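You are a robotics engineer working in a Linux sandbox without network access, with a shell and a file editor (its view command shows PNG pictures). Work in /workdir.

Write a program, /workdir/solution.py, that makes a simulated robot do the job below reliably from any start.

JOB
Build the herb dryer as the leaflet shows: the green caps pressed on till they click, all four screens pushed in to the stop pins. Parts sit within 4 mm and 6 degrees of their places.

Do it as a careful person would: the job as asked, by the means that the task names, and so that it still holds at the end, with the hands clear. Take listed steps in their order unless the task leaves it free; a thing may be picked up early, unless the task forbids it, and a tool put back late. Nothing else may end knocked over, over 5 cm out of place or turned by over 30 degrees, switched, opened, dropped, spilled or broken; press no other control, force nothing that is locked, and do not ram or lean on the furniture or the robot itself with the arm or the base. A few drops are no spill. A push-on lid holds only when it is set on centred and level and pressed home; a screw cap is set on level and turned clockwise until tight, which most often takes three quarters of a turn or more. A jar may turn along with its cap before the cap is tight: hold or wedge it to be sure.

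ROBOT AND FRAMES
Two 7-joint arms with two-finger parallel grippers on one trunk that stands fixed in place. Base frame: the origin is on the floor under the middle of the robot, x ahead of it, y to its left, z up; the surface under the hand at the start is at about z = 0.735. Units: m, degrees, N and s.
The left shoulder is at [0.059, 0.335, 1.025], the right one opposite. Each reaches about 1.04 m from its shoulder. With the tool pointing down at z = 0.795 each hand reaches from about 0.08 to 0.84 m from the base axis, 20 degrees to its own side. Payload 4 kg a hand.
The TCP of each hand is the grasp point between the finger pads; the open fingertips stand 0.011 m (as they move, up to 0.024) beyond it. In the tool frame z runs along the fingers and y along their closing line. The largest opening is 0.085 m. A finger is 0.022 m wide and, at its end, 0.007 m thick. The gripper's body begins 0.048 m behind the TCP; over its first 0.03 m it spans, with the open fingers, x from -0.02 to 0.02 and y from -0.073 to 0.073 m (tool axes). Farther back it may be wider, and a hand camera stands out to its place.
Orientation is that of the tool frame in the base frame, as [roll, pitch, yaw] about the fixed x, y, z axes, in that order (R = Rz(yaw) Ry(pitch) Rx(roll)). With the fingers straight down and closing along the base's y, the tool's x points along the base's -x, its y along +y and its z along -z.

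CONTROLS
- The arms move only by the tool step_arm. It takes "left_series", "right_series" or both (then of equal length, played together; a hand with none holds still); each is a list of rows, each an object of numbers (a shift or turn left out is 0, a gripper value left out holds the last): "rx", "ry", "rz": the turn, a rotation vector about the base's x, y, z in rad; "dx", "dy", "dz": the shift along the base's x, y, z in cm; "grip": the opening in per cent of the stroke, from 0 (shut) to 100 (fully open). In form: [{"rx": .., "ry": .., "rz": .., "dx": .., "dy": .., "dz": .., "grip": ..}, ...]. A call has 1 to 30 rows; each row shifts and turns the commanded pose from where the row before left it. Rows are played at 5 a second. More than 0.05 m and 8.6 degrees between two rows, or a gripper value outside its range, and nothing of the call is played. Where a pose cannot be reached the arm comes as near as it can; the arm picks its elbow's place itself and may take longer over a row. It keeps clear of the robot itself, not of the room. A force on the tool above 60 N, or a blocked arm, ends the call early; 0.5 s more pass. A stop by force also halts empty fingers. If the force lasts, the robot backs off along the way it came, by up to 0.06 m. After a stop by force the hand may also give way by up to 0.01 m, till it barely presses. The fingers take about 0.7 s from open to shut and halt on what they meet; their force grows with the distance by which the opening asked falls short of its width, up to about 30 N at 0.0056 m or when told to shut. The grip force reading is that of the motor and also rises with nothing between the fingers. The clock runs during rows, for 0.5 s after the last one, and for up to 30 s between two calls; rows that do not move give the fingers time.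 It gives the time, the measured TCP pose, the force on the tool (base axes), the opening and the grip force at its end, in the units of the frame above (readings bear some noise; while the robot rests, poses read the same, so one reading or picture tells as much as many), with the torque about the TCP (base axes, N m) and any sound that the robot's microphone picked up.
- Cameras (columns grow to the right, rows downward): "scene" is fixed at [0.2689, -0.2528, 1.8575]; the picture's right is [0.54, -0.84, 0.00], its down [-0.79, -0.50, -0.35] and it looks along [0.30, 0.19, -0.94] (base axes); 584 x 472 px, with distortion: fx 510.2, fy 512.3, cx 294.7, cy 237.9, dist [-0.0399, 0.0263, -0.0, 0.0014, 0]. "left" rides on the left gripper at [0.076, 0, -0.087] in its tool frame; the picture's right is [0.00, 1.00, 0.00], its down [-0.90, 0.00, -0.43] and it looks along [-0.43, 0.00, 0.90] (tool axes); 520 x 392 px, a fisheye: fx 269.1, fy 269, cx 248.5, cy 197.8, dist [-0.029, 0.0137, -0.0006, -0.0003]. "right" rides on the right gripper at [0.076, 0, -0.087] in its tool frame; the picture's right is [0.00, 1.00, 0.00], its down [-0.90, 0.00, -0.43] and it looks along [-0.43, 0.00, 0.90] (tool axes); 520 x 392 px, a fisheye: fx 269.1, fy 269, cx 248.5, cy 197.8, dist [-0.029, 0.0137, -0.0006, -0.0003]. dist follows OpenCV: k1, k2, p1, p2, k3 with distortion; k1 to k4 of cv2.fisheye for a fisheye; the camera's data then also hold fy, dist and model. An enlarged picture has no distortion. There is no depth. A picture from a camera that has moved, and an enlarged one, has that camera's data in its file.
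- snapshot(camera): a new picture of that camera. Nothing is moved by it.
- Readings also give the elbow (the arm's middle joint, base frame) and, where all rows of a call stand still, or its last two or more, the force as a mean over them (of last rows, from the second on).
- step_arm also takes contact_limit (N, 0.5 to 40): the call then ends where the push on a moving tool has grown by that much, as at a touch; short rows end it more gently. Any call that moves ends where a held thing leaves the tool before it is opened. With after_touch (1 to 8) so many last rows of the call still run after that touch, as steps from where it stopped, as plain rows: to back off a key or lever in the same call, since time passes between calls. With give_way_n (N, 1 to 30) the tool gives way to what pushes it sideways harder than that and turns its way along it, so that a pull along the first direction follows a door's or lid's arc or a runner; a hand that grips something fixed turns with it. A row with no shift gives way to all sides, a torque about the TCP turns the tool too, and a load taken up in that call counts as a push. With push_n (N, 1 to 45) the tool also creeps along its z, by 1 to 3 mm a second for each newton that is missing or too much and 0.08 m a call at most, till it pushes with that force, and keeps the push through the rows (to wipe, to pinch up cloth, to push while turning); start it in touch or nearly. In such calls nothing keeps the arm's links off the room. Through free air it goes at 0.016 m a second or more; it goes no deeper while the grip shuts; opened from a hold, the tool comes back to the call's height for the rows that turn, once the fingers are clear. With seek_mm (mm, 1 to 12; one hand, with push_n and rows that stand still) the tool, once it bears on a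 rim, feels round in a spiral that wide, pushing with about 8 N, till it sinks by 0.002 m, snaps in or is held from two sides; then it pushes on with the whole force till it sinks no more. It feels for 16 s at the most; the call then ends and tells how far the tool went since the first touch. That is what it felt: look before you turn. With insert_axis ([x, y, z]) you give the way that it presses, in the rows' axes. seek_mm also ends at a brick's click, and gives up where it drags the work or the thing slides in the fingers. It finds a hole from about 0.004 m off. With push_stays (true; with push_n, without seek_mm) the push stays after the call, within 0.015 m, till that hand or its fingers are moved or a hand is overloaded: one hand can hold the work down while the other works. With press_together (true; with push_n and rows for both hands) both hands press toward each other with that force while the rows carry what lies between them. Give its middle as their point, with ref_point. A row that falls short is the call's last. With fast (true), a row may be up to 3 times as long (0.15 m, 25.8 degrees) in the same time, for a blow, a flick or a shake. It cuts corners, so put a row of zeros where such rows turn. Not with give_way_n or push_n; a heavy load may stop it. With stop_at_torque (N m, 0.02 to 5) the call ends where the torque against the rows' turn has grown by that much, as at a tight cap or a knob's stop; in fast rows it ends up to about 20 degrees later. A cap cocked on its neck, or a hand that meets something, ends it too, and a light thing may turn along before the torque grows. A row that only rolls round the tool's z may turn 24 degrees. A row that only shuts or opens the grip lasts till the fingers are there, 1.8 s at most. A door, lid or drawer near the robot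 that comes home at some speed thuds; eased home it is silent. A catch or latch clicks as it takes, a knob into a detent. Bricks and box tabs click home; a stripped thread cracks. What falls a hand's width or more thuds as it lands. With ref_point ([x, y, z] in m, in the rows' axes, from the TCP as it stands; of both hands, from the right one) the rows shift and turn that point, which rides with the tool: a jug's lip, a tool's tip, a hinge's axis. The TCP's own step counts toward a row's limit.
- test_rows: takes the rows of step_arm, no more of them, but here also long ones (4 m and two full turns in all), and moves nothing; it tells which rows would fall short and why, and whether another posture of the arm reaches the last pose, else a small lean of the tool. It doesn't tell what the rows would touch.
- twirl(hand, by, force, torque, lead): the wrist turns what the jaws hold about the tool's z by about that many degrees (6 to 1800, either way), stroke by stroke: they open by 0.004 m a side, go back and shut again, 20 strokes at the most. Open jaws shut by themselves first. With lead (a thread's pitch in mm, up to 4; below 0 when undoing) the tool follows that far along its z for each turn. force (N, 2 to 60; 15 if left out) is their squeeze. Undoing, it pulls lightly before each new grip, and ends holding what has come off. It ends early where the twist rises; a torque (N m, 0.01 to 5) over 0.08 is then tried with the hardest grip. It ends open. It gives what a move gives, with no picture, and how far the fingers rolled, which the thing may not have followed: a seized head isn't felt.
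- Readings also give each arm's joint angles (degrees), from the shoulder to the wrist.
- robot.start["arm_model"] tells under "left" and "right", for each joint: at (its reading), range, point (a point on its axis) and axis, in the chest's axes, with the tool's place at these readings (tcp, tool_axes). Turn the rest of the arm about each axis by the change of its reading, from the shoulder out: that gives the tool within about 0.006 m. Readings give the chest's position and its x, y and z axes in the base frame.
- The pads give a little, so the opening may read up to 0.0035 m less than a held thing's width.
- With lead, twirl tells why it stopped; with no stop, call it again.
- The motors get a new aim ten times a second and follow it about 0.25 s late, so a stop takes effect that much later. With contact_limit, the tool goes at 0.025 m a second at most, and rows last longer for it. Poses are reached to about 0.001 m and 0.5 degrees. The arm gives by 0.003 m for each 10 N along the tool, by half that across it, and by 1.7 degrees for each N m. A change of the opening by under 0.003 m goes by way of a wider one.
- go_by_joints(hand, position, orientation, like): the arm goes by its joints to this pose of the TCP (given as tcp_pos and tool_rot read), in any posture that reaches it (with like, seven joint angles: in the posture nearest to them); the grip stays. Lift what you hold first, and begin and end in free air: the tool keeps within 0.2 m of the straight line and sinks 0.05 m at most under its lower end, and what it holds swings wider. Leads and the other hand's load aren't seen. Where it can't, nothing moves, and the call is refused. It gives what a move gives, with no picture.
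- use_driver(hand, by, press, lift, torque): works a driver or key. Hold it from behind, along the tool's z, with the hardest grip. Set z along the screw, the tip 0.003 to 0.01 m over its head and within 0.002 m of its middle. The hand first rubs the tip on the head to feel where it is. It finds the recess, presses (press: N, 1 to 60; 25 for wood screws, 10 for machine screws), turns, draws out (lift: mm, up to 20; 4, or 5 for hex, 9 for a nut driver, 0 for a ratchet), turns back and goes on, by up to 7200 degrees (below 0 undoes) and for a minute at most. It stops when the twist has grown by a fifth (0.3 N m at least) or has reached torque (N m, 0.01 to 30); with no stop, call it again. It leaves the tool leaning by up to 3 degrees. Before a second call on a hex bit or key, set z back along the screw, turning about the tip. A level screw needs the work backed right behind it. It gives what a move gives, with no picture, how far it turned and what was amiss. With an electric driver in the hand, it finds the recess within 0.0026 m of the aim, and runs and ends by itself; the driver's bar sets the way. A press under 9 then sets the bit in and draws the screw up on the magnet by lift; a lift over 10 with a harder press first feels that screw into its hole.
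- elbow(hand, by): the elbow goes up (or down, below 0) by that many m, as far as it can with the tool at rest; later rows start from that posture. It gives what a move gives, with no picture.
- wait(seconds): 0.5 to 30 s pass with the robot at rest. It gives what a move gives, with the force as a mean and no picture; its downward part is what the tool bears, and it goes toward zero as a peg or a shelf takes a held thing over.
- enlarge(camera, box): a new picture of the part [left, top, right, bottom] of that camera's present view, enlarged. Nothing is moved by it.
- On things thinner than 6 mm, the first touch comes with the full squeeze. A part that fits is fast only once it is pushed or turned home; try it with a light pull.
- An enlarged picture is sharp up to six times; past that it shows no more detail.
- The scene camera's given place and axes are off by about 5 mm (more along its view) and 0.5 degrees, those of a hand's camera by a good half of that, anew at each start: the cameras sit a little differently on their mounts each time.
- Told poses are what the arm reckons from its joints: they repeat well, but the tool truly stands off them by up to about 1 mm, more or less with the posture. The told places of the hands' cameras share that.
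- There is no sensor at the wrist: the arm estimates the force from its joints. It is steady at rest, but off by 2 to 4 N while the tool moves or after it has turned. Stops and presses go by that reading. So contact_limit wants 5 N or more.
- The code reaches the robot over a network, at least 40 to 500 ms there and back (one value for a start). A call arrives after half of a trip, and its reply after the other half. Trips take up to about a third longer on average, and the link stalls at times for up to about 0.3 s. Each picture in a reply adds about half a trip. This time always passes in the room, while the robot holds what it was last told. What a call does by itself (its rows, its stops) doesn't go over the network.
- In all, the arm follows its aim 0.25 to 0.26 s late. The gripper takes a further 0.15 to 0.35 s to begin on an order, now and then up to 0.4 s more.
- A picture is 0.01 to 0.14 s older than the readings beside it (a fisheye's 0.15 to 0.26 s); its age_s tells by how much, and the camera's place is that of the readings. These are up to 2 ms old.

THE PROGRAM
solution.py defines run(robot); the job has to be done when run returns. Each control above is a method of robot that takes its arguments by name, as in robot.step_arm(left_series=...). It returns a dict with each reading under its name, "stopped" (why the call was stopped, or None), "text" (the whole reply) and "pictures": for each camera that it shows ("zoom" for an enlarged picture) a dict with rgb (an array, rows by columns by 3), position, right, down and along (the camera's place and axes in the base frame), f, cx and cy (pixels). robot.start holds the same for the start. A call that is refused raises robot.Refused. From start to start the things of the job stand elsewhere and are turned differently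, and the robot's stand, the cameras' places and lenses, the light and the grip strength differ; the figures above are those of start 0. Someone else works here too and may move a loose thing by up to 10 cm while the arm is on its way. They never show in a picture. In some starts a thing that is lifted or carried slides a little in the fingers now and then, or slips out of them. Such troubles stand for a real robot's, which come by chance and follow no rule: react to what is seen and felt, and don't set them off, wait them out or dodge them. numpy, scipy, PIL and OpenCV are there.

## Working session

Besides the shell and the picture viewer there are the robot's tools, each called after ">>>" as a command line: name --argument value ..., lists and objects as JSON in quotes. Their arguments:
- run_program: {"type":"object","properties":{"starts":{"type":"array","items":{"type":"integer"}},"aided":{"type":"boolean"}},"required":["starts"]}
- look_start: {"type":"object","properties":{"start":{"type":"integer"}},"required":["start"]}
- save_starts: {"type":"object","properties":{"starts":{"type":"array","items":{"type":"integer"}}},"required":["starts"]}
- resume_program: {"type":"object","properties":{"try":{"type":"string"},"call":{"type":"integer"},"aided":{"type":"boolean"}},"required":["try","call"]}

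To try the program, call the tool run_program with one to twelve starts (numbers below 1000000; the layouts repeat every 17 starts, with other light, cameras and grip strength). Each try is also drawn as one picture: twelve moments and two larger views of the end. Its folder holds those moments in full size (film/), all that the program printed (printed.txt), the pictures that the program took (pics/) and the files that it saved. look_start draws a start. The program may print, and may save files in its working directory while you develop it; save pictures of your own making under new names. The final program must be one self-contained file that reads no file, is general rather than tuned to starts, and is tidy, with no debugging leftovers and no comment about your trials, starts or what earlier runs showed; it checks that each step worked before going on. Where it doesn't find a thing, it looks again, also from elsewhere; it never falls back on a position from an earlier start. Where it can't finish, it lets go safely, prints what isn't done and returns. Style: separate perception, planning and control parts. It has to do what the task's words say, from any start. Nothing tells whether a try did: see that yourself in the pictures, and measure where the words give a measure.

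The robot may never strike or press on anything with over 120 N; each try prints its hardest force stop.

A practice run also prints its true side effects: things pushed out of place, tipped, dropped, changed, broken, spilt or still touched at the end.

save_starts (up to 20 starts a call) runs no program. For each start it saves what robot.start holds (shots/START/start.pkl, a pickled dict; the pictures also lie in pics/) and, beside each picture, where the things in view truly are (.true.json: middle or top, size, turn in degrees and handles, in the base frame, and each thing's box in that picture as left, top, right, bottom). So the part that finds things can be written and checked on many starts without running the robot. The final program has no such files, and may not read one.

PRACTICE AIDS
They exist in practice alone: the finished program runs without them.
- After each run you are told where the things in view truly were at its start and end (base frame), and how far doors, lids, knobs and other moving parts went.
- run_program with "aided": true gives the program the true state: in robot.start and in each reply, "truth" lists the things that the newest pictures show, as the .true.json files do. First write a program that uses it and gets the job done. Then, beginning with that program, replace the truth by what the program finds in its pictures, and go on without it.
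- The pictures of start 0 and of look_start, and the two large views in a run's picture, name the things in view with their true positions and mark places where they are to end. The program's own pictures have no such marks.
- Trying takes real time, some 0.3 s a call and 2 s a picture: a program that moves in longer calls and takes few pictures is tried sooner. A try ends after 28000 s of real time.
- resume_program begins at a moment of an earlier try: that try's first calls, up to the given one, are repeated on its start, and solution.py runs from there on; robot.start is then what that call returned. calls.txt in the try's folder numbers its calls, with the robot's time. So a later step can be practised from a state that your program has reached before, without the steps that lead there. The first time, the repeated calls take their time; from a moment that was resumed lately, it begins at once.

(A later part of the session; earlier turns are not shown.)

```bash
cd /workdir && cat src/b_fit.py src/c_find.py
```

```text
# ======================================================================================
# Perception
# ======================================================================================

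Fit = namedtuple("Fit", "pose support information")

# Ranges of redness and of yellowness, counted from the colour of the work board.
COLOURS = {"brown": ((0.08, 0.33), (-0.35, 0.6)), "yellow": ((-0.2, 0.05), (0.06, 2)),
           "green": ((-9, -0.3), (-0.12, 2)), "red": ((0.5, 9), (-2, 2)),
           "white": ((-0.07, 0.06), (-0.4, -0.12))}


def sample(image, pixels):
    pixels = pixels.astype(np.float32)
    return cv2.remap(image, pixels[..., 0], pixels[..., 1], cv2.INTER_CUBIC)


def tint(rgb):
    """Redness and yellowness; neither changes much with shade."""
    red, green, blue = np.moveaxis(np.log(np.maximum(rgb, 0) + 4.0), -1, 0)
    return np.stack([red - green - 0.45 * (green - blue), green - blue], axis=-1)


def wood_tint(rgb):
    """The tint of the pale wood, which is the commonest yellowish thing in a wide picture."""
    tints = tint(cv2.blur(np.asarray(rgb, np.float32), (3, 3)))[np.mean(rgb, axis=-1) > 50]
    return np.median(tints[tints[:, 1] > np.percentile(tints[:, 1], 97) - 0.25], axis=0)


def has_colour(tints, name):
    low, high = np.transpose(COLOURS[name])
    return np.all((tints > low) & (tints < high), axis=-1)


def contrast(rgb, blur):
    """Relative slopes of brightness and of two colour differences, along columns and rows."""
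    mix = np.array([[1, 1, 1], [3, -3, 0], [1.5, 1.5, -3]], np.float32) / 3
    image = cv2.GaussianBlur(rgb @ mix.T, (0, 0), blur)
    level = np.maximum(cv2.GaussianBlur(image[..., 0], (0, 0), 4 * blur + 4), 0)[..., None] + 15
    gain = 2.5 * np.hypot(blur, 1) / 8 / level
    return [(cv2.Sobel(image, -1, *order) * gain).astype(np.float32) for order in ((1, 0), (0, 1))]


def edge_response(slopes, across):
    """How clearly (0 to 1) the slopes show an edge that lies across the given direction."""
    u, v = across[..., :1], across[..., 1:]
    strength = np.maximum(norm(u * slopes[0] + v * slopes[1])
                          - norm(v * slopes[0] - u * slopes[1]), 0)
    return strength / (strength + 0.15)


class View:
    """A picture with the camera's pose, the gripper that stands in it and the board's tint."""

    def __init__(self, picture, pose, hand, board_tint):
        self.rgb = np.asarray(picture["rgb"], np.float32)
        self.focal, self.centre = picture["f"], np.array([picture["cx"], picture["cy"]])
        self.fisheye = picture["dist"] if picture.get("model") == "fisheye" else None
        self.size = np.array(self.rgb.shape[1::-1])
        self.pose, self.hand, self.board_tint = pose, hand, board_tint
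        self._slopes = {}

    @property
    def eye(self):
        return self.pose[:3, 3]

    def project(self, points):
        local = apply(inv(self.pose), points)
        if self.fisheye is None:
            return self.focal * local[..., :2] / np.maximum(local[..., 2:], 1e-3) + self.centre
        angle = np.arctan2(norm(local[..., :2]), local[..., 2])
        radius = angle * np.polyval([*self.fisheye[::-1], 1], np.minimum(angle, 1.3) ** 2)
        return self.focal * radius[..., None] * unit(local[..., :2]) + self.centre

    def contains(self, points):
        pixels = self.project(points)
        return np.all((pixels > 3) & (pixels < self.size - 4), axis=-1)

    def sees(self, points, bodies):
        """Tells which points are in the picture and hidden by neither the bodies nor the hand."""
        seen = self.contains(points)
        for body in bodies_near([self.hand, *bodies], np.vstack([points, self.eye]), 0):
            seen[seen] = ~body.hides(points[seen], self.eye)
        return seen

    def slopes(self, blur):
        if blur not in self._slopes:
            self._slopes[blur] = contrast(self.rgb, blur)
        return self._slopes[blur]

    def colours(self, points):
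        """The mean colour of a few pixels around each point."""
        patch = self.project(points)[:, None] + ring(0, 0, 0, 1.2, 6)[1:, :2]
        return sample(self.rgb, patch).mean(1)


class EdgeProbes:
    """Short scans across the edges that a body should show, `reach` to either side.

    points: where each scan crosses its edge; normals: the direction in space that it measures;
    pixel: what one pixel spans there; response: the edge strength (0 to 1) along the scan."""

    STEPS = 24

    def __init__(self, body, views, others, reach):
        scans = [self._scan(body, view, others, reach) for view in views]
        self.points, self.normals, self.pixel, self.step, self.response = (
            np.concatenate(column) for column in zip(*scans))

    def _scan(self, body, view, others, reach):
        spacing = max(0.5 * MM, 0.8 * norm(body.middle - view.eye) / view.focal)
        points, tangents = body.edge_points(view.eye, min(spacing, MM), view.contains)
        seen = view.sees(points, others)
        points, tangents = points[seen], tangents[seen]
        if not len(points):
            return points, points, np.zeros(0), np.zeros(0), np.zeros((0, 2 * self.STEPS + 1))
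        normals = unit(np.cross(tangents, points - view.eye))
        pixels = view.project(points)
        across = unit(view.project(points + 1e-4 * tangents) - pixels)[:, ::-1] * (1, -1)
        scale = np.sum((view.project(points + 1e-4 * normals) - pixels) * across, axis=1) / 1e-4
        pixel = 1 / np.abs(scale)
        step = np.maximum(reach, 3 * pixel) / self.STEPS
        offsets = np.outer(step * scale, np.arange(-self.STEPS, self.STEPS + 1))
        scan = pixels[:, None] + offsets[..., None] * across[:, None]
        blur = 0.9 * 2 ** np.clip(np.round(np.log2(np.median(step / pixel))), 0, 3)
        slopes = [sample(image, scan) for image in view.slopes(blur)]
        return points, normals, pixel, step, edge_response(slopes, across[:, None])

    def jacobian(self, frame):
        """How far each edge moves along its normal for a twist of the body about the frame."""
        normals = self.normals @ frame[:3, :3]
        return np.c_[normals, np.cross(apply(inv(frame), self.points), normals)]

    def best_twist(self, frame, spread):
        """Searches the twists within the spread for the one that lays most edges on edges."""
        rng = np.random.default_rng(0)
        moves = (self.jacobian(frame) / self.step[:, None]).astype(np.float32)
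        rows = np.arange(len(moves))
        best = np.zeros((1, 6))
        for width, blur in ((1.0, 3.0), (0.4, 2.0), (0.2, 1.2), (0.1, 0.8), (0.04, 0.8)):
            response = cv2.GaussianBlur(self.response, (15, 1), blur)
            response[:, 0] = response[:, -1] = response.mean(1)
            twists = best[rng.integers(len(best), size=1500)]
            twists = np.vstack([best, twists + rng.normal(size=twists.shape) * spread * width])
            columns = (twists.astype(np.float32) @ moves.T + self.STEPS + 0.5).astype(np.int32)
            score = response[rows, np.clip(columns, 0, 2 * self.STEPS)].mean(1)
            score -= 0.001 * np.sum((twists / spread) ** 2, axis=1)
            best = twists[np.argsort(-score)[:25]]
        return best[0]

    def nearest_edges(self):
        """The offset and the strength of the clearest edge near the middle of each scan."""
        before, here, after = self.response[:, :-2], self.response[:, 1:-1], self.response[:, 2:]
        columns = np.arange(1 - self.STEPS, self.STEPS)
        peaks = np.where((here > before) & (here >= after), here, 0)
        best = np.argmax(peaks / (1 + (2.5 * columns / self.STEPS) ** 2), axis=1)
        at = np.arange(len(best)), best
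        between = (after[at] - before[at]) / np.maximum(2 * here[at] - before[at] - after[at], 1e-6)
        return (columns[best] + np.clip(between / 2, -1, 1)) * self.step, peaks[at]


def leeway(mm, degrees):
    """The spread of a twist: shifts along and turns about a frame's three axes."""
    return np.r_[np.ones(3) * mm * MM, np.ones(3) * np.radians(degrees)]


def fit_body(body, views, others, spread, frame=None):
    """Moves a body, by about the spread at most, till its edges lie on those in the views.

    The spread is taken about the frame (the body's own if left out); the other bodies may hide
    edges. An outline may seem to swell a little, so its size says little about its distance. The
    result's support is the share of the expected edges that were found."""
    frame = body.pose if frame is None else frame
    twist, information, support = np.zeros(6), np.zeros((6, 6)), 0.0

    def moved():
        return Body(body.shape, frame @ from_twist(twist) @ inv(frame) @ body.pose)

    def probe(reach):
        return EdgeProbes(moved(), views, others, reach)

    probes = probe(MM)
    if len(probes.points) < 20:
        return Fit(body.pose, 0.0, information)
    reach = np.clip(2.5 * np.percentile(norm(probes.jacobian(frame) * spread), 80), 2 * MM, 0.04)
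    search = spread
    while reach > 1.9 * MM and len((probes := probe(reach)).points) >= 20:
        twist = to_twist(from_twist(probes.best_twist(frame, search)) @ from_twist(twist))
        reach, search = reach / 3, search / 3
    for reach in (2 * MM, 1.2 * MM, 0.8 * MM, 0.8 * MM):
        probes = probe(reach)
        if len(probes.points) < 20:
            return Fit(body.pose, 0.0, information)
        offsets, strength = probes.nearest_edges()
        swell = np.sum(probes.normals * unit(probes.points - moved().middle), axis=1)
        jacobian, change = np.c_[probes.jacobian(frame), swell], np.zeros(7)
        prior = np.r_[spread, 0.25 * MM] ** -2
        noise = np.hypot(0.4 * probes.pixel, 0.12 * MM)
        for slack in (3.0, 2.0, 1.5, 1.5):
            misfit = (offsets - jacobian @ change) / (slack * noise)
            weights = strength ** 2 / (1 + misfit ** 2) / noise ** 2 * 0.2
            normal = jacobian.T @ (weights[:, None] * jacobian)
            change = np.linalg.solve(normal + np.diag(prior),
                                     jacobian.T @ (weights * offsets) - np.r_[twist, 0] * prior)
        twist, information = to_twist(from_twist(change[:6]) @ from_twist(twist)), normal[:6, :6]
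        support = np.mean((strength > 0.3) & (np.abs(offsets - jacobian @ change) < 2.5 * noise))
    return Fit(moved().pose, support, information)


def colour_match(body, views, others):
    """The share of a body's sample points that show their colour, as a mean over its colours."""
    shares = []
    for name, points in body.shape.colours.items():
        points, hits = apply(body.pose, points), []
        for view in views:
            seen = view.sees(points, others)
            seen &= ~body.hides(points + 16 * MM * unit(view.eye - points), view.eye)
            hits.extend(has_colour(tint(view.colours(points)) - view.board_tint, name)[seen])
        if hits:
            shares.append(np.mean(hits))
    return np.mean(shares) if shares else 0.3


def is_recognised(body, support, views, others):
    """Whether edges and colours together show that the body is there."""
    colour = colour_match(body, views, others)
    return support > 0.45 and colour > 0.25 and support + 0.5 * colour > 0.9


class FlatMap:
    """Several views laid over each other on one level plane, as maps of edges and colours."""

    CELL = 2 * MM
    DIRECTIONS = 8

    def __init__(self, views, plane, bounds, bodies):
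        grid = np.meshgrid(*[np.arange(*ends, self.CELL) for ends in bounds], 0.0)
        self.cells = np.stack(grid, axis=-1)[:, :, 0]
        points = apply(plane, self.cells)
        across = ring(0, 0, 0, 1, 2 * self.DIRECTIONS)[:self.DIRECTIONS, :2].astype(np.float32)
        weights, total = 1e-3, 0.4e-3
        for view in views:
            coarse = points[1::3, 1::3]
            seen = view.sees(coarse.reshape(-1, 3), bodies).reshape(coarse.shape[:2])
            weight = (seen * unit(view.eye - coarse)[..., 2] ** 6).astype(np.float32)
            weight = cv2.resize(weight, points.shape[1::-1])
            flat = sample(view.rgb, view.project(points))
            slopes, tints = contrast(flat, 0.8), tint(flat) - view.board_tint
            layers = [cv2.dilate(edge_response(slopes, direction), None) for direction in across]
            layers += [has_colour(tints, name).astype(np.float32) for name in COLOURS]
            weights, total = weights + weight, total + weight * np.array(layers)
        layers = np.array([cv2.GaussianBlur(layer, (0, 0), 0.7) for layer in total / weights])
        self.edges = layers[:self.DIRECTIONS]
        self.colours = dict(zip(COLOURS, layers[self.DIRECTIONS:]))

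    def match(self, points, tangents, colours):
        """For each cell, how well a pattern of edges and colours fits when it is centred there."""
        def shifted(layer, point):
            move = np.c_[np.eye(2), -np.round(point[:2] / self.CELL)]
            return cv2.warpAffine(layer, move, layer.shape[::-1], flags=cv2.INTER_NEAREST)

        score = np.mean([sum(shifted(self.colours[name], point) for point in at) / len(at)
                         for name, at in colours.items()], axis=0)
        score[score < 0.65] = 0
        rows, columns = np.nonzero(score)
        across = (heading(tangents.T) + 90) / 180
        bins = np.round(across * self.DIRECTIONS).astype(int) % self.DIRECTIONS
        x, y = np.round(points[:, :2] / self.CELL).astype(int).T
        score[rows, columns] *= self.edges[
            bins, np.clip(rows[:, None] + y, 0, score.shape[0] - 1),
            np.clip(columns[:, None] + x, 0, score.shape[1] - 1)].mean(1)
        return score


def likely_poses(shape, rest, views, ground, bounds, bodies, count=6):
    """The best places for a shape that lies on a level ground, as (score, pose)."""
    model = Body(shape, shape.lying(rest))
    points, tangents = model.edge_points(0.4 * UP, min(shape.radius / 8, 5 * MM))
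    level = np.abs(points[:, 2] - points[:, 2:]) < 4 * MM
    common = level.sum(1) > 0.6 * level.sum(1).max()
    chosen = level[np.argmax(np.where(common, points[:, 2], -1))]
    flat = FlatMap(views, ground @ shift(z=np.median(points[chosen, 2])), bounds, bodies)
    yaws = [turn("z", yaw) for yaw in ([0] if shape is CAP else range(0, 360, 3))]
    best, best_yaw = np.zeros(flat.cells.shape[:2]), np.zeros(flat.cells.shape[:2], int)
    for index, yaw in enumerate(yaws):
        score = flat.match(apply(yaw, points[chosen]), apply(yaw, tangents[chosen]),
                           {name: apply(yaw @ model.pose, at) for name, at in shape.colours.items()})
        best_yaw[score > best] = index
        best = np.maximum(best, score)
    found = []
    while len(found) < count and best.max() > 0.1:
        cell = np.unravel_index(best.argmax(), best.shape)
        pose = ground @ shift(*flat.cells[cell]) @ yaws[best_yaw[cell]] @ model.pose
        found.append((best[cell], pose))
        best[norm(flat.cells - flat.cells[cell]) < 16 * MM] = 0
    return found


def mouth_evidence(cap, views, others):
    """Above 0 if the cap's end faces look as they should: dark at the mouth, plain at the top."""
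    votes = []
    for view, end in itertools.product(views, (-1, 1)):
        face = apply(cap.pose, np.vstack([ring(0, 0, 9 * end, r, 8)[1:] for r in (2, 7)]) * MM)
        facing = angle_between(view.eye - face[0], end * cap.pose[:3, 2]) < 62
        if facing and view.sees(face, others).all():
            inner, outer = np.median(view.colours(face).sum(1).reshape(2, -1), axis=1)
            votes.append(end * np.clip((inner / (outer + 1) - 0.68) / 0.2, -1, 1))
    return np.mean(votes) if votes else 0.0


class Workplace:
    """What is known of the things on the table."""

    SEARCHED = (-0.33, 0.40), (-0.60, 0.62)
    FLAT = leeway((1.5, 1.5, 0.05), (0.1, 0.1, 2))
    PLAY = {FRAME: leeway((0.5, 0.3, 0.02), (0.7, 0.02, 0.08)),
            RAIL: leeway((0.7, 0.7, 0.02), (0.02, 0.02, 0.3))}

    def __init__(self, base_pose):
        self.base, self.board, self.table = (Body(s, base_pose) for s in (BASE, BOARD, TABLE))
        self.grounds = [self.base, self.board, self.table]
        self.fixtures = self.grounds + [Body(HOLDERS, base_pose), Body(WALLS, base_pose)]
        self.loose, self.fitted = self.parts_in_holders(), []
        self.leaflet = None

    def parts_in_holders(self):
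        return [Body(shape, self.base.pose @ pose)
                for shape, poses in IN_HOLDERS.items() for pose in poses]

    def bodies(self, but=None):
        return [body for body in [*self.fixtures, *self.loose, *self.fitted, self.leaflet]
                if body is not but and body is not None]

    def missing(self):
        return [shape for shape, count in KIT.items()
                if sum(body.shape is shape for body in self.bodies()) < count]

    def ground_under(self, point):
        """The uppermost of base, board and table that lies under the point, if any."""
        x, y, _ = apply(inv(self.base.pose), point)
        return next((ground for ground in self.grounds
                     if np.all(ground.shape.low[:2] < (x, y))
                     and np.all(ground.shape.high[:2] > (x, y))), None)

    def top_of(self, ground):
        return self.base.pose @ shift(z=ground.shape.high[2])

    def find_leaflet(self, views):
        bounds = (0.1, 0.5), self.SEARCHED[1]
        fits = [fit_body(Body(LEAFLET, pose), views, self.fixtures,
                         leeway((5, 15, 1), (0.2, 1, 2)), shift(*pose[:3, 3]))
                for _, pose in likely_poses(LEAFLET, LEAFLET.rests[0], views,
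                                            self.top_of(self.table), bounds, self.fixtures, 3)]
        best = max(fits, key=lambda fit: fit.support, default=None)
        if best and best.support > 0.5:
            self.leaflet = Body(LEAFLET, best.pose)

    def find_loose_parts(self, views, guesses):
        """Looks for all parts that are not yet fitted: where they were and where they are guessed
        to be, then all over in their usual attitude, then in any attitude."""
        guesses, self.loose = self.loose + guesses, []
        for guess in guesses:
            if guess.shape in self.missing():
                self._admit(guess, views, leeway((3, 2, 1), 1.5))
        for choice, grounds in ((slice(1), self.grounds[1:]), (slice(None), self.grounds)):
            for shape in self.missing():
                found = [(score, pose) for rest in shape.rests[choice] for ground in grounds
                         for score, pose in likely_poses(shape, rest, views, self.top_of(ground),
                                                         self._bounds(ground, shape), self.bodies())
                         if score > 0.35 and self._lies_on(Body(shape, pose), ground)]
                for _, pose in sorted(found, key=lambda entry: -entry[0]):
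                    if shape in self.missing():
                        self._admit(Body(shape, pose), views, leeway((3, 3, 2), 2))

    def _bounds(self, ground, shape):
        low, high = ground.shape.low[:2] - shape.radius, ground.shape.high[:2] + shape.radius
        return np.clip([low, high], *np.transpose(self.SEARCHED)).T

    def _lies_on(self, body, ground):
        return any(self.ground_under(point) is ground for point in ring(*body.middle, 6 * MM, 4))

    def _admit(self, body, views, spread):
        others = self.bodies()
        core = apply(body.pose, np.vstack(list(body.shape.colours.values())))
        if any(np.mean(other.distance(core, 0.01) < 2 * MM) > 0.2
               for other in self.loose + self.fitted):
            return
        fit = fit_body(body, views, others, spread, shift(*body.pose[:3, 3]))
        body.pose = fit.pose
        if is_recognised(body, fit.support, views, others):
            self.loose.append(body)

    def measure_loose(self, part, views):
        """Finds a part's exact pose, however it lies, in close views. Tells if it is there."""
        others, centre = self.bodies(but=part), shift(*part.middle)
        if part.shape is CAP:
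            attitudes = [LEVEL, turn("y", 180)] + [turn("ZY", [a, 90]) for a in range(0, 360, 45)]
            fits = [fit_body(Body(CAP, centre @ attitude), views, others, leeway(3, (14, 14, 0.1)))
                    for attitude in attitudes]
            best = max(fits, key=lambda fit: fit.support
                       + 0.2 * mouth_evidence(Body(CAP, fit.pose), views, others))
        else:
            rolls = (0, -30, 30, 90) if part.shape is RAIL else (0,)
            fits = [fit_body(Body(part.shape, part.pose @ turn("y", roll)), views, others,
                             leeway(3, 3), centre) for roll in rolls]
            best = max(fits, key=lambda fit: fit.support)
        part.pose = best.pose
        self._settle(part, views, best.support)
        return is_recognised(part, best.support, views, others)

    def _settle(self, part, views, support):
        """Lays a part exactly flat, and on the ground, if it nearly is and the views agree."""
        centre = shift(*part.middle)
        ups = [(part.pose @ twin @ inv(rest))[:3, 2]
               for rest in part.shape.rests for twin in part.shape.twins]
        up = max(ups, key=lambda axis: axis[2])
        if angle_between(up, UP) < 12:
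            flat = Body(part.shape, centre @ inv(along(part.middle, up)) @ part.pose)
            ground = self.top_of(self.ground_under(part.middle) or self.table)
            if abs(height := flat.surface[:, 2].min() - ground[2, 3]) < 3.5 * MM:
                flat.pose = shift(z=-height) @ flat.pose
            fits = [fit_body(flat, [view], self.bodies(but=part), self.FLAT, centre)
                    for view in views]
            if np.mean([fit.support for fit in fits]) > support - 0.06:
                steps = [step_between(flat.pose, fit.pose) for fit in fits]
                part.pose = stepped(flat.pose, np.mean(steps, axis=0))

    def line_up(self, outlooks, guides, point, others):
        """Measures fitted parts from several outlooks (each a list of views from one place) and
        shifts the views so that near the point they all agree on these parts. Gives the shift of
        each outlook, or None where it does not show them."""
        moves = [self._apparent_move(views, guides, point, others) for views in outlooks]
        stiffness, pull = np.diag([0.02, 0.02, 0.3]), np.zeros(3)
        for views, move in zip(outlooks, moves):
            if move is not None and self.base not in guides:
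                ray = unit(views[0].eye - point)
                stiffness, pull = stiffness + np.eye(3) - np.outer(ray, ray), pull + move
        true_move = np.linalg.solve(stiffness, pull) * (1, 1, 0)
        trims, agreed = [], []
        for views, move in zip(outlooks, moves):
            ray = unit(views[0].eye - point)
            trims.append(None if move is None else shift(*true_move - ray * (ray @ true_move) - move))
            for view in views if move is not None else ():
                view.pose = trims[-1] @ view.pose
                agreed.append(view)
        for guide in set(guides) - {self.base} if agreed else ():
            guide.pose = shift(*true_move) @ guide.pose
            fit = fit_body(guide, agreed, others + self.bodies(guide), self.PLAY[guide.shape])
            guide.pose = self.planted(guide.shape, fit.pose if fit.support > 0.5 else guide.pose)
        return trims

    def _apparent_move(self, views, guides, point, others):
        frame, spread = along(point, views[0].eye - point), leeway((2.5, 2.5, 0.05), 0.15)
        fits = {guide: fit_body(guide, views, others + self.bodies(guide), spread, frame)
                for guide in guides}
        moves = [apply(fit.pose @ inv(guide.pose), point) - point
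                 for guide, fit in fits.items() if fit.support > 0.5]
        return np.mean(moves, axis=0) if moves else None

    def planted(self, shape, pose):
        """A fitted frame's foot stands in its slot, whatever its top does."""
        if shape is not FRAME:
            return pose
        x, y, _ = apply(inv(self.base.pose) @ pose, (0, 0, 0.18))
        foot = np.array([x, np.sign(y) * 0.0807, -SLOT_DEPTH])
        yaw = heading((inv(self.base.pose) @ pose)[:, 0])
        return self.base.pose @ along(foot, np.array([0, y - foot[1], 0.18])) @ turn("z", yaw)


def find_base(view, table_height):
    """The dryer's base in a wide view, or None."""
    ground = shift(z=table_height + BASE.low[2] - TABLE.high[2])
    spread = leeway((3, 3, 1), (0.3, 0.3, 1.5))
    for _, pose in likely_poses(BASE, LEVEL, [view], ground, ((0.15, 1.0), (-0.6, 0.6)), [], 3):
        fits = [fit_body(Body(BASE, pose @ turn("z", yaw)), [view], [], spread) for yaw in (0, 180)]
        best = max(fits, key=lambda fit: fit.support + 0.05 * fit.pose[0, 0])
        if best.support > 0.7:
            return shift(*best.pose[:3, 3]) @ turn("z", heading(best.pose[:, 0]))
    return None


def calibrate_camera(base, views, others):
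    """From views of the base out of several directions: how the camera truly sits on its mount,
    and where the base truly is. None if too few of the views agree on that."""
    base = Body(BASE, fit_body(base, views, others, leeway(7, (0.001, 0.001, 1.5))).pose)
    fits = [fit_body(base, [view], others, leeway(3, 0.5)) for view in views]
    good = [(view.pose, fit) for view, fit in zip(views, fits) if fit.support > 0.75]

    def unpack(x):
        return from_twist(x[:6]), base.pose @ from_twist(np.r_[x[6:9], 0, 0, x[9]])

    def misfits(x):
        mount, pose = unpack(x)
        parts = [x[:6] / leeway(3, 0.4)]
        for camera, fit in good:
            doubt = inv(fit.information) + np.diag(leeway(0.3, 0.05) ** 2)
            error = to_twist(inv(pose) @ camera @ mount @ inv(camera) @ fit.pose)
            parts.append(np.linalg.cholesky(inv(doubt)).T @ error)
        return np.concatenate(parts)

    solution = least_squares(misfits, np.zeros(10), x_scale=MM, loss="soft_l1", f_scale=2)
    plausible, *agreeing = np.abs(solution.fun).reshape(-1, 6).max(1) < 5
    return unpack(solution.x) if plausible and sum(agreeing) >= 4 else None
```

```bash
cd /workdir && cat src/d_kin.py src/e_plan.py
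```

```text
# ======================================================================================
# Planning
# ======================================================================================

def rotations(axis, angles):
    """A stack of rotation matrices about one axis."""
    flat = Rotation.from_euler(axis, np.reshape(angles, (-1, 1)), degrees=True).as_matrix()
    return flat.reshape(*np.shape(angles), 3, 3)


def zyz_angles(r, sign):
    """The angles of three joints that turn about z, y and z, with the given sign of the bend."""
    return np.degrees(np.stack([np.arctan2(sign * r[..., 1, 2], sign * r[..., 0, 2]),
                                sign * np.arccos(np.clip(r[..., 2, 2], -1, 1)),
                                np.arctan2(sign * r[..., 2, 1], -sign * r[..., 2, 0])], axis=-1))


def triad(z, y):
    x = unit(np.cross(y, z))
    return np.stack(np.broadcast_arrays(x, np.cross(unit(z), x), unit(z)), axis=-1)


class Kinematics:
    """One arm: a ball-jointed shoulder, an elbow and a ball-jointed wrist."""

    SWIVELS = np.radians(np.arange(-80, 81, 10))

    def __init__(self, model, chest):
        unbend, axes, points = np.eye(4), [], []
        for axis, point, angle in zip(model["axis"], np.array(model["point"]), model["at"]):
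            axes.append(unbend[:3, :3] @ axis)
            points.append(apply(unbend, point))
            back = from_twist(np.r_[0, 0, 0, -np.radians(angle) * unit(np.array(axis))])
            unbend = unbend @ shift(*point) @ back @ shift(*-point)
        self.signs = np.sign(np.sum(axes, axis=1))
        self.limits = np.array(model["range"], float)
        self.shoulder = points[1] + chest
        self.upper_arm, self.forearm = points[3] - points[1], points[5] - points[3]
        self.hand_length = norm(apply(unbend, model["tcp"]) - points[5])
        self.tool_axes = np.round(unbend[:3, :3] @ np.array(model["tool_axes"]).T)
        self.refused = []

    def forward(self, joints):
        """The tool's pose, the elbow and the wrist for one posture or a stack of them."""
        links = list(itertools.accumulate(
            (rotations(axis, joints[..., k] * self.signs[k]) for k, axis in enumerate("zyzyzyz")),
            np.matmul))
        elbow = self.shoulder + links[2] @ self.upper_arm
        wrist = elbow + links[3] @ self.forearm
        tool = np.zeros(joints.shape[:-1] + (4, 4)) + np.eye(4)
        tool[..., :3, :3] = links[6] @ self.tool_axes
        tool[..., :3, 3] = wrist + self.hand_length * tool[..., :3, 2]
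        return tool, elbow, wrist

    def inverse(self, tools):
        """All sampled postures for each tool pose, and how awkward each is."""
        span = tools[:, :3, 3] - self.hand_length * tools[:, :3, 2] - self.shoulder
        lengths = norm(self.upper_arm) ** 2 + norm(self.forearm) ** 2
        cosine = (norm(span) ** 2 - lengths) / (2 * self.upper_arm[2] * self.forearm[2])
        bend = np.degrees(np.arccos(np.clip(cosine, -1, 1)))
        elbow = rotations("y", bend)
        folded = triad(self.upper_arm + elbow @ self.forearm, np.array([0.0, 1.0, 0.0]))
        level = unit(np.cross(UP, span))
        hinge = (level[:, None] * np.cos(self.SWIVELS)[:, None]
                 + np.cross(unit(span), level)[:, None] * np.sin(self.SWIVELS)[:, None])
        shoulder = triad(span[:, None], hinge) @ np.swapaxes(folded, 1, 2)[:, None]
        wrist = (np.swapaxes(shoulder @ elbow[:, None], 2, 3)
                 @ (tools[:, :3, :3] @ self.tool_axes.T)[:, None])
        bends = np.broadcast_to(bend[:, None, None], shoulder.shape[:2] + (1,))
        forward = np.where(shoulder[..., 0, 2] - shoulder[..., 2, 0] > 0, 1, -1)
        joints = self.signs * np.concatenate([
            np.concatenate([zyz_angles(shoulder, forward), bends, zyz_angles(wrist, sign)], axis=-1)
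            for sign in (1, -1)], axis=1)
        swivel = (np.tile(self.SWIVELS, 2) / np.radians(40)) ** 2
        return joints, self.strain(joints) + swivel

    def strain(self, joints):
        """A penalty for joints near their stops and for a nearly straight elbow, wrist or
        shoulder; infinite where the arm should not go."""
        room = np.minimum(joints - self.limits[:, 0], self.limits[:, 1] - joints).min(-1)
        room = np.min([room, joints[..., 3] / 2 - 6, np.abs(joints[..., 5]),
                       np.abs(joints[..., 1]) + 8], axis=0)
        return np.where((room > 6) & ~self.is_refused(joints),
                        (np.maximum(28 - room, 0) / 13) ** 2, np.inf)

    def is_refused(self, joints):
        """Tells which postures are like one that the robot would not take."""
        return np.any([np.abs(joints - posture).max(-1) < degrees
                       for posture, degrees in self.refused], axis=0)


class Setback(Exception):
    """A step did not go as planned; it may still work after a fresh look."""


class Refusal(Setback):
    """The robot would not make a move."""


# A pinch is a place where the fingers can close along its y, with the tool coming down its z and
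# tilted about its y: (pose in the part, width in mm, largest tilt, penalty).
PINCHES = {
    FRAME: [(shift(z=0.15), 9, 30, 0)]
    + [(shift(z=0.154) @ turn("x", side), 21.7, 60, 4) for side in (-90, 90)],
    RAIL: [(shift(y=y) @ turn("z", 90), 20, 45, 40 * y) for y in (0, 0.05, 0.085)]
    + [(turn("YZ", [90, 90]), 12, 45, 4)],
    CAP: [(shift(z=z), 19, 180, 0) for z in (0, 0.005)],
    PIN: [(shift(z=z), 18, 105, 0) for z in (0.183, 0.188)],
    SCREEN: [(shift(-0.064, 0, z), 17, 180, 0) for z in (0.008, 0.012)]
    + [(shift(0, y, 0.01), 9, 15, 2) for y in (-0.0705, 0.0705)]
    + [(shift(0.0455, 0, 0.01) @ turn("z", 90), 9, 15, 2)]}

# The points of a held part that go in first; the hand's camera has to see some of them.
LEADS = {FRAME: [(x, y, 0) for x in (-0.061, 0.061) for y in (-0.005, 0.005)],
         RAIL: [(x, y, 0.006) for x in (-0.005, 0.005) for y in (-0.081, 0.081)],
         CAP: [(0, 0, -0.025), (0, 0, -0.035)],
         PIN: [(0, 0, -0.03), (0, 0, -0.04)],
         SCREEN: [(x, y, 0.016) for x in (-0.042, 0.042) for y in (-0.075, 0.075)]}

# How far the fingertips may go beyond a pinch, and how much wider than the part they may open.
DEPTHS = (10, 6.5, 4.3, 1.8, -1, -4.3)
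FINGER_ROOMS = (16 * MM, 9 * MM, 4 * MM)
APPROACH = 45 * MM


class Grasp:
    """The tool's pose in a part's frame and the width between the pads; also how much of a pad
    covers the part (mm^2), how long their contact is (mm) and how much the camera sees."""

    def __init__(self, shape, pose, width, penalty=0.0):
        self.pose, self.width = pose, width
        hand, tip = Body(gripper(width), pose), fingertip(width)
        pad = np.array([(x, 0, -z) for x in range(-10, 11) for z in np.arange(0.5, 37)]) * MM
        self.area = np.sum(shape.distance(apply(pose, pad + tip * UP)) < 0)
        core = pad[(np.abs(pad[:, 0]) < 9 * MM) & (pad[:, 2] < -2 * MM)]
        contact = core[shape.distance(apply(pose, core + (0, width / 2 - 0.05 * MM, tip))) < 0]
        self.span = norm(np.ptp(contact, axis=0)) / MM if len(contact) else 0
        self.cost = penalty + 300 / max(self.area, 1) + 25 / max(self.span, 1)
        eye, leads = (pose @ CAMERA)[:3, 3], np.array(LEADS[shape])
        x, y, z = apply(inv(pose @ CAMERA), leads).T
        self.sight = np.mean((np.abs(x) < 1.2 * z) & (np.abs(y) < 0.85 * z)
                             & ~hand.hides(leads, eye) & ~shape.hides(leads, eye))


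@functools.lru_cache(maxsize=None)
def grasps_of(shape):
    grasps = []
    for site, width, most, penalty in PINCHES[shape]:
        width *= MM
        tilts = [tilt for tilt in range(-165, 181, 15) if abs(tilt) <= most]
        flips = (0,) if shape.twins is ROUND else (0, 180)
        for tilt, flip, depth in itertools.product(tilts, flips, DEPTHS):
            pose = site @ turn("YZ", [180 + tilt, flip]) @ shift(z=depth * MM - fingertip(width))
            if Body(gripper(width + 4 * MM), pose).distance(shape.surface, 0.01).min() > 1.4 * MM:
                grasps.append(Grasp(shape, pose, width, penalty))
    return [grasp for grasp in grasps if grasp.area > 80 and grasp.span > 6]


Reach = namedtuple("Reach", "cost pose opening outside inside away")
Transfer = namedtuple("Transfer", "cost arm grasp pick place station")


class Station:
    """A pose at which a part is taken or left, and the straight way by which it goes or comes.

    A reach tells how an arm serves it: the part's pose (of those that look alike), how wide the
    hand opens, and its postures: drawn back, at the part, and at the far end of the part's way."""

    def __init__(self, planner, part, pose, way):
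        self.planner, self.shape, self.pose, self.way = planner, part.shape, pose, way
        self.obstacles = planner.place.bodies(but=part)
        self._postures = functools.lru_cache(None)(self._postures)
        self._crowding = functools.lru_cache(None)(self._crowding)
        ground = planner.place.ground_under(apply(pose, part.shape.middle))
        floor = planner.place.table if ground in (planner.place.table, None) else planner.place.board
        self.floor = planner.place.top_of(floor)[2, 3]

    def reach(self, arm, grasp, coming_from=None):
        """The best way for the arm to serve the station with this grasp, or None."""
        joints, costs = self._postures(arm, grasp)
        if coming_from is not None and len(costs):
            costs = costs + travel_cost(coming_from, joints[0])
        best = None
        for twin in np.argsort(costs.min(1, initial=np.inf)):
            if costs[twin].min() >= (best.cost if best else np.inf):
                break
            crowding, opening = self._crowding(grasp, twin)
            totals = costs[twin] + crowding
            for index in np.argsort(totals):
                if totals[index] >= (best.cost - 0.3 if best else np.inf):
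                    break
                if self.planner.arm_room(arm, joints[:, twin, index]).min() > Planner.MARGIN:
                    best = Reach(totals[index], self.pose @ self.shape.twins[twin], opening,
                                 *joints[:, twin, index])
        return best

    def _postures(self, arm, grasp):
        tools = self.pose @ self.shape.twins @ grasp.pose
        above = apply(tools, gripper(grasp.width).corners)[..., 2].min(1) > self.floor
        if not above.any():
            return None, np.zeros((0, 0))
        keys = np.array([tools @ shift(z=-APPROACH), tools, shift(*self.way) @ tools])
        joints, costs = arm.kinematics.inverse(keys.reshape(-1, 4, 4))
        joints, costs = joints.reshape(3, len(tools), -1, 7), costs.reshape(3, len(tools), -1)
        sweep = np.abs(np.diff(joints, axis=0)).max((0, 3))
        slant = angle_between(tools[:, :3, 2], -UP)[:, None]
        across = max(-np.sign(arm.kinematics.shoulder[1]) * self.pose[1, 3] - 0.1, 0)
        costs = costs.max(0) + sweep / 40 + (slant / 45) ** 2 + 10 * across
        return joints, np.where((sweep < 60) & above[:, None], costs, np.inf)

    def _crowding(self, grasp, twin):
        """A penalty for how near the hand comes to other things (infinite if it would touch), and
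        the widest opening for which there is room."""
        tool = self.pose @ self.shape.twins[twin] @ grasp.pose
        laden = self._room(grasp.width, [shift(*t * self.way) @ tool for t in (0, 0.25, 0.6, 1)])
        for penalty, extra in enumerate(FINGER_ROOMS if laden > 0 else ()):
            opening = grasp.width + extra
            empty = self._room(opening, [tool @ shift(z=-t * APPROACH) for t in (0, 0.5, 1)])
            if empty > 0:
                return 1.5 * penalty + 2 - min(laden, empty) / (7.5 * MM), opening
        return np.inf, None

    def _room(self, gap, tools):
        """The hand's spare distance from other things; the floor counts only if it is touched."""
        skin, room = gripper(gap).surface, 15 * MM
        points, slack = apply(np.array(tools), skin), np.where(skin[:, 2] > 0, MM, 5 * MM)
        for body in bodies_near(self.obstacles, points, 20 * MM):
            least = np.min(body.distance(points, 20 * MM) - slack)
            if least < 0:
                return least
            if body.shape not in (BOARD, TABLE):
                room = min(room, least)
        return room


def clearance(bodies, points, horizon):
    """The distance of each point from the nearest of the bodies, up to the horizon."""
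    distances = np.full(points.shape[:-1], float(horizon))
    for body in bodies_near(bodies, points, horizon):
        distances = np.minimum(distances, body.distance(points, horizon))
    return distances


def travel_cost(start, postures):
    return np.abs(postures - start).max(-1) / 100


class Planner:
    """Chooses grasps, postures, points of view and free paths. While one arm gets about, the
    other waits, as a rule in its parking posture."""

    MARGIN = 25 * MM
    LINK_RADIUS = 60 * MM

    def __init__(self, place, arms):
        self.place, self.arms = place, arms
        self.parking = {arm: self._parking(arm) for arm in arms}

    def _parking(self, arm):
        """A posture beside the work that keeps well off the wall."""
        side = np.sign(arm.kinematics.shoulder[1])
        y = side * max(side * self.place.base.pose[1, 3] + 0.44, 0.3)
        tools = np.array([shift(x, y, 1.08) @ turn("ZY", [90 * side, 180]) for x in (0.3, 0.34)])
        joints, costs = arm.kinematics.inverse(tools)
        joints = joints.reshape(-1, 7)
        return joints[np.argmin(costs.ravel() - 400 * self.room(arm, joints, [arm.other.joints]))]

    def _robot_bodies(self, arm, other_joints):
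        """The trunk and the other arm, in each of the given postures or else parked."""
        other, bodies = arm.other, [Body(TRUNK, LEVEL)]
        for joints in other_joints or [self.parking[other]]:
            tool, elbow, wrist = other.kinematics.forward(joints)
            bodies += [Body(LINK, along(elbow, end - elbow))
                       for end in (other.kinematics.shoulder, wrist)]
            bodies.append(Body(gripper(other.gap), tool))
        return bodies

    def arm_room(self, arm, postures, other_joints=None):
        """For each posture, the distance of the arm's links from all else, and that of its hand
        from the robot itself."""
        tools, elbows, wrists = arm.kinematics.forward(postures)
        steps = np.linspace(0, 1, 6)[:, None, None]
        shoulder = arm.kinematics.shoulder
        centres = np.concatenate([elbows + 0.5 * steps * (shoulder - elbows),
                                  elbows + steps * (wrists - elbows)])
        robot = self._robot_bodies(arm, other_joints)
        hand = apply(tools, np.vstack([gripper(0.04).corners, gripper(0.04).surface[::16]]))
        return np.minimum(
            clearance(robot + self.place.bodies(), centres, 0.12).min(0) - self.LINK_RADIUS,
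            clearance(robot, hand, 0.08).min(1) - 0.02)

    def room(self, arm, postures, other_joints=None):
        """For each posture, how far the arm, its hand and its load are from touching anything."""
        skin = gripper(arm.gap).surface[::3]
        if arm.load:
            skin = np.vstack([skin, apply(inv(arm.pose), arm.load.surface)])
        points = apply(arm.kinematics.forward(postures)[0], skin)
        return np.minimum(
            clearance(self.place.bodies(but=arm.load), points, 2 * self.MARGIN).min(1),
            self.arm_room(arm, postures, other_joints))

    def route(self, arm, goal):
        """The postures through which the arm can swing freely to the goal."""
        for margin in (self.MARGIN, 0.6 * self.MARGIN):
            if postures := self._route(arm, goal, margin):
                return postures
        raise Setback(f"the {arm.hand} arm has no free path")

    def _route(self, arm, goal, margin):
        other, ends = [arm.other.joints], np.array([arm.joints, goal])
        end_room = self.room(arm, ends, other) - 2 * MM
        end_points = arm.kinematics.forward(ends)[0][:, :3, 3]

        def is_free(a, b):
            path = np.linspace(a, b, int(np.max(np.abs(b - a) / (1.5, 1.5, 2, 2, 3, 3, 6))) + 3)
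            track = arm.kinematics.forward(path)[0][:, :3, 3]
            bulge = norm(track - np.linspace(track[0], track[-1], len(track))).max()
            dip = track[[0, -1], 2].min() - track[:, 2].min()
            if bulge > 0.17 or dip > 0.035 or np.any(arm.kinematics.is_refused(path[1:])):
                return False
            needed = np.min(end_room + 0.2 * norm(track[:, None] - end_points), axis=1)
            return all(np.all(self.room(arm, path[k::4], other) > np.minimum(needed[k::4], margin))
                       for k in range(min(4, len(path))))

        stops = self._detours(arm, *ends)
        nodes = np.vstack([ends, stops[self.room(arm, stops, other) > margin]])
        leg_is_free = functools.lru_cache(None)(lambda a, b: is_free(nodes[a], nodes[b]))
        lengths = norm(nodes[:, None] - nodes) ** 1.3 + 60
        for _ in range(1500):
            onward, path = dijkstra(lengths, indices=1, return_predecessors=True)[1], [0]
            if onward[0] < 0:
                break
            while path[-1] != 1:
                path.append(onward[path[-1]])
            blocked = [leg for leg in zip(path, path[1:]) if not leg_is_free(*sorted(leg))]
            if not blocked:
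                return list(nodes[path[1:]])
            for a, b in blocked:
                lengths[a, b] = lengths[b, a] = np.inf
        return None

    @staticmethod
    def _detours(arm, start, goal):
        """Postures at and between start and goal with the hand raised, and shifted at random."""
        rng, stops = np.random.default_rng(0), []
        for share, lift, scatter in itertools.product(
                (0, 0, 0.17, 0.33, 0.5, 0.67, 0.83, 1, 1), (0.03, 0.06, 0.1, 0.16, 0.24, 0.32),
                (0, 0.3, 0.6, 1, 1.3)):
            shares = share + scatter * share * (1 - share) * rng.normal(size=7)
            joints = start + shares * (goal - start)
            move = lift * (UP + scatter * rng.normal(size=3) * (1, 1, 0.4))
            for _ in range(3):
                track = arm.kinematics.forward(joints + np.eye(8, 7))[0][:, :3, 3]
                joints = joints + np.linalg.pinv((track[:7] - track[7]).T) @ move / 3
            stops.append(joints)
        stops = np.array(stops)
        return stops[np.isfinite(arm.kinematics.strain(stops))]

    def viewpoint(self, arm, points, distance, dislike, but=None, other_joints=None):
        """A posture from which the hand's camera sees the points. `dislike` rates the directions
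        from the points to the eye, together with the tool poses."""
        target = (points.min(0) + points.max(0)) / 2
        directions = [UP] + [turn("ZY", [azimuth, slant])[:3, 2] for azimuth in range(0, 360, 30)
                             for slant in (12, 25, 38, 52, 65, 78)]
        eyes = np.array([target + scale * distance * d for scale in (1, 1.4) for d in directions])
        sights = np.array([along(eye, target - eye) for eye in eyes])
        tools = (sights[:, None] @ ROUND[::2] @ inv(SIGHT)).reshape(-1, 4, 4)
        bodies = self.place.bodies(but) + self._robot_bodies(arm, other_joints)
        points = points[::len(points) // 40 + 1]
        lines = np.tile(points, (len(eyes), 1)), np.repeat(eyes, len(points), axis=0)
        hidden = np.any([body.hides(*lines) for body in bodies], axis=0)
        eye_costs = 8 * hidden.reshape(len(eyes), -1).mean(1) + 3 * norm(eyes - target) / distance
        joints, costs = arm.kinematics.inverse(tools)
        costs += travel_cost(arm.joints, joints)
        totals = (costs.min(1) + np.repeat(eye_costs, 12)
                  + dislike(np.repeat(unit(eyes - target), 12, axis=0), tools))
        order = np.argsort(totals)[:np.isfinite(totals).sum()]
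        for first in range(0, len(order), 12):
            batch = order[first:first + 12]
            postures = joints[batch, costs[batch].argmin(1)]
            if (free := self.room(arm, postures, other_joints) > 1.4 * self.MARGIN).any():
                return postures[free][0]
        raise Setback(f"the {arm.hand} hand finds no point of view")

    def transfer(self, source, target, holds):
        """The best of the holds (arm and grasp) that takes a part from one station to another."""
        best = None
        for arm, grasp, penalty in holds:
            pick = source.reach(arm, grasp, arm.joints)
            if pick and (best is None or penalty + pick.cost < best.cost):
                place = target.reach(arm, grasp, pick.away)
                if place and (best is None or penalty + pick.cost + place.cost < best.cost):
                    best = Transfer(penalty + pick.cost + place.cost, arm, grasp, pick, place, target)
        return best

    def holds(self, shape):
        """Each arm with each grasp, the firmest first."""
        return sorted(((arm, grasp, grasp.cost) for arm in self.arms for grasp in grasps_of(shape)),
                      key=lambda hold: hold[2])

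    def next_transfer(self, part, source, goal):
        """The move that brings a part to its goal or, if no grasp suits both ends, the first of
        the moves that lay it down in a better way."""
        holds = self.holds(part.shape)
        last_holds = [(arm, grasp, cost + 3 * (1 - grasp.sight))
                      for arm, grasp, cost in holds if grasp.sight > 0]
        direct = self.transfer(source, goal, last_holds)
        if direct:
            return direct
        first_holds = [hold for hold in holds if source.reach(*hold[:2])]
        onward = [(arm, grasp, cost + reach.cost) for arm, grasp, cost in last_holds
                  if (reach := goal.reach(arm, grasp))]
        stages = self.stages(part) if first_holds else []
        for _ in range(3):
            onward.sort(key=lambda hold: hold[2])
            useful = [(stage, cost) for stage in stages
                      if (cost := next((cost + reach.cost for arm, grasp, cost in onward
                                        if (reach := stage.reach(arm, grasp))), None))]
            moves = ((self.transfer(source, stage, first_holds), cost)
                     for stage, cost in sorted(useful, key=lambda entry: entry[1]))
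            moves = list(itertools.islice(((move, cost) for move, cost in moves if move), 5))
            if moves:
                return min(moves, key=lambda entry: entry[0].cost + entry[1])[0]
            onward = [hold for hold in holds if any(stage.reach(*hold[:2]) for stage, _ in useful)]
        raise Setback(f"no grasp brings the {part.shape.name} to its place")

    def stages(self, part, height=0.0):
        """For each way in which the part can lie, the roomiest spots on (or over) the board."""
        cell, top = 5 * MM, self.place.top_of(self.place.board)
        origin = TABLE.low[:2] - 0.1
        floor = np.stack(np.meshgrid(np.arange(origin[0], 0.25, cell),
                                     np.arange(origin[1], 0.6, cell), 0.0, indexing="ij"), -1)[:, :, 0]
        room = np.min([body.distance(apply(top @ shift(z=5 * MM), floor), 0.06)
                       for body in self.place.bodies(but=part)
                       if body.shape not in (BOARD, TABLE)], axis=0)
        spots = floor[::2, ::2].reshape(-1, 3)
        inset = np.minimum(spots - BOARD.low, BOARD.high - spots)[:, :2].min(1)
        spots = spots[inset > min(0.045, 2 * part.shape.radius)]
        stations = []
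        for rest in part.shape.rests:
            upright = part.shape.twins is ROUND and abs(rest[2, 2]) > 0.9
            for yaw in (0,) if upright else range(0, 360, 30):
                pose = turn("z", yaw) @ part.shape.lying(rest)
                outline = apply(pose, part.shape.surface[::2])[:, :2]
                x, y = np.round((spots[:, None, :2] + outline - origin) / cell).astype(int).T
                clear = room[x, y].min(0)
                for wish in ((-0.14, -0.12, 0), (-0.14, 0.12, 0)):
                    best = np.argmax(clear - 0.08 * norm(spots - wish))
                    if clear[best] > 8 * MM:
                        lying = top @ shift(*spots[best] + height * UP) @ pose
                        stations.append(Station(self, part, lying, 0.04 * UP))
        return stations
```

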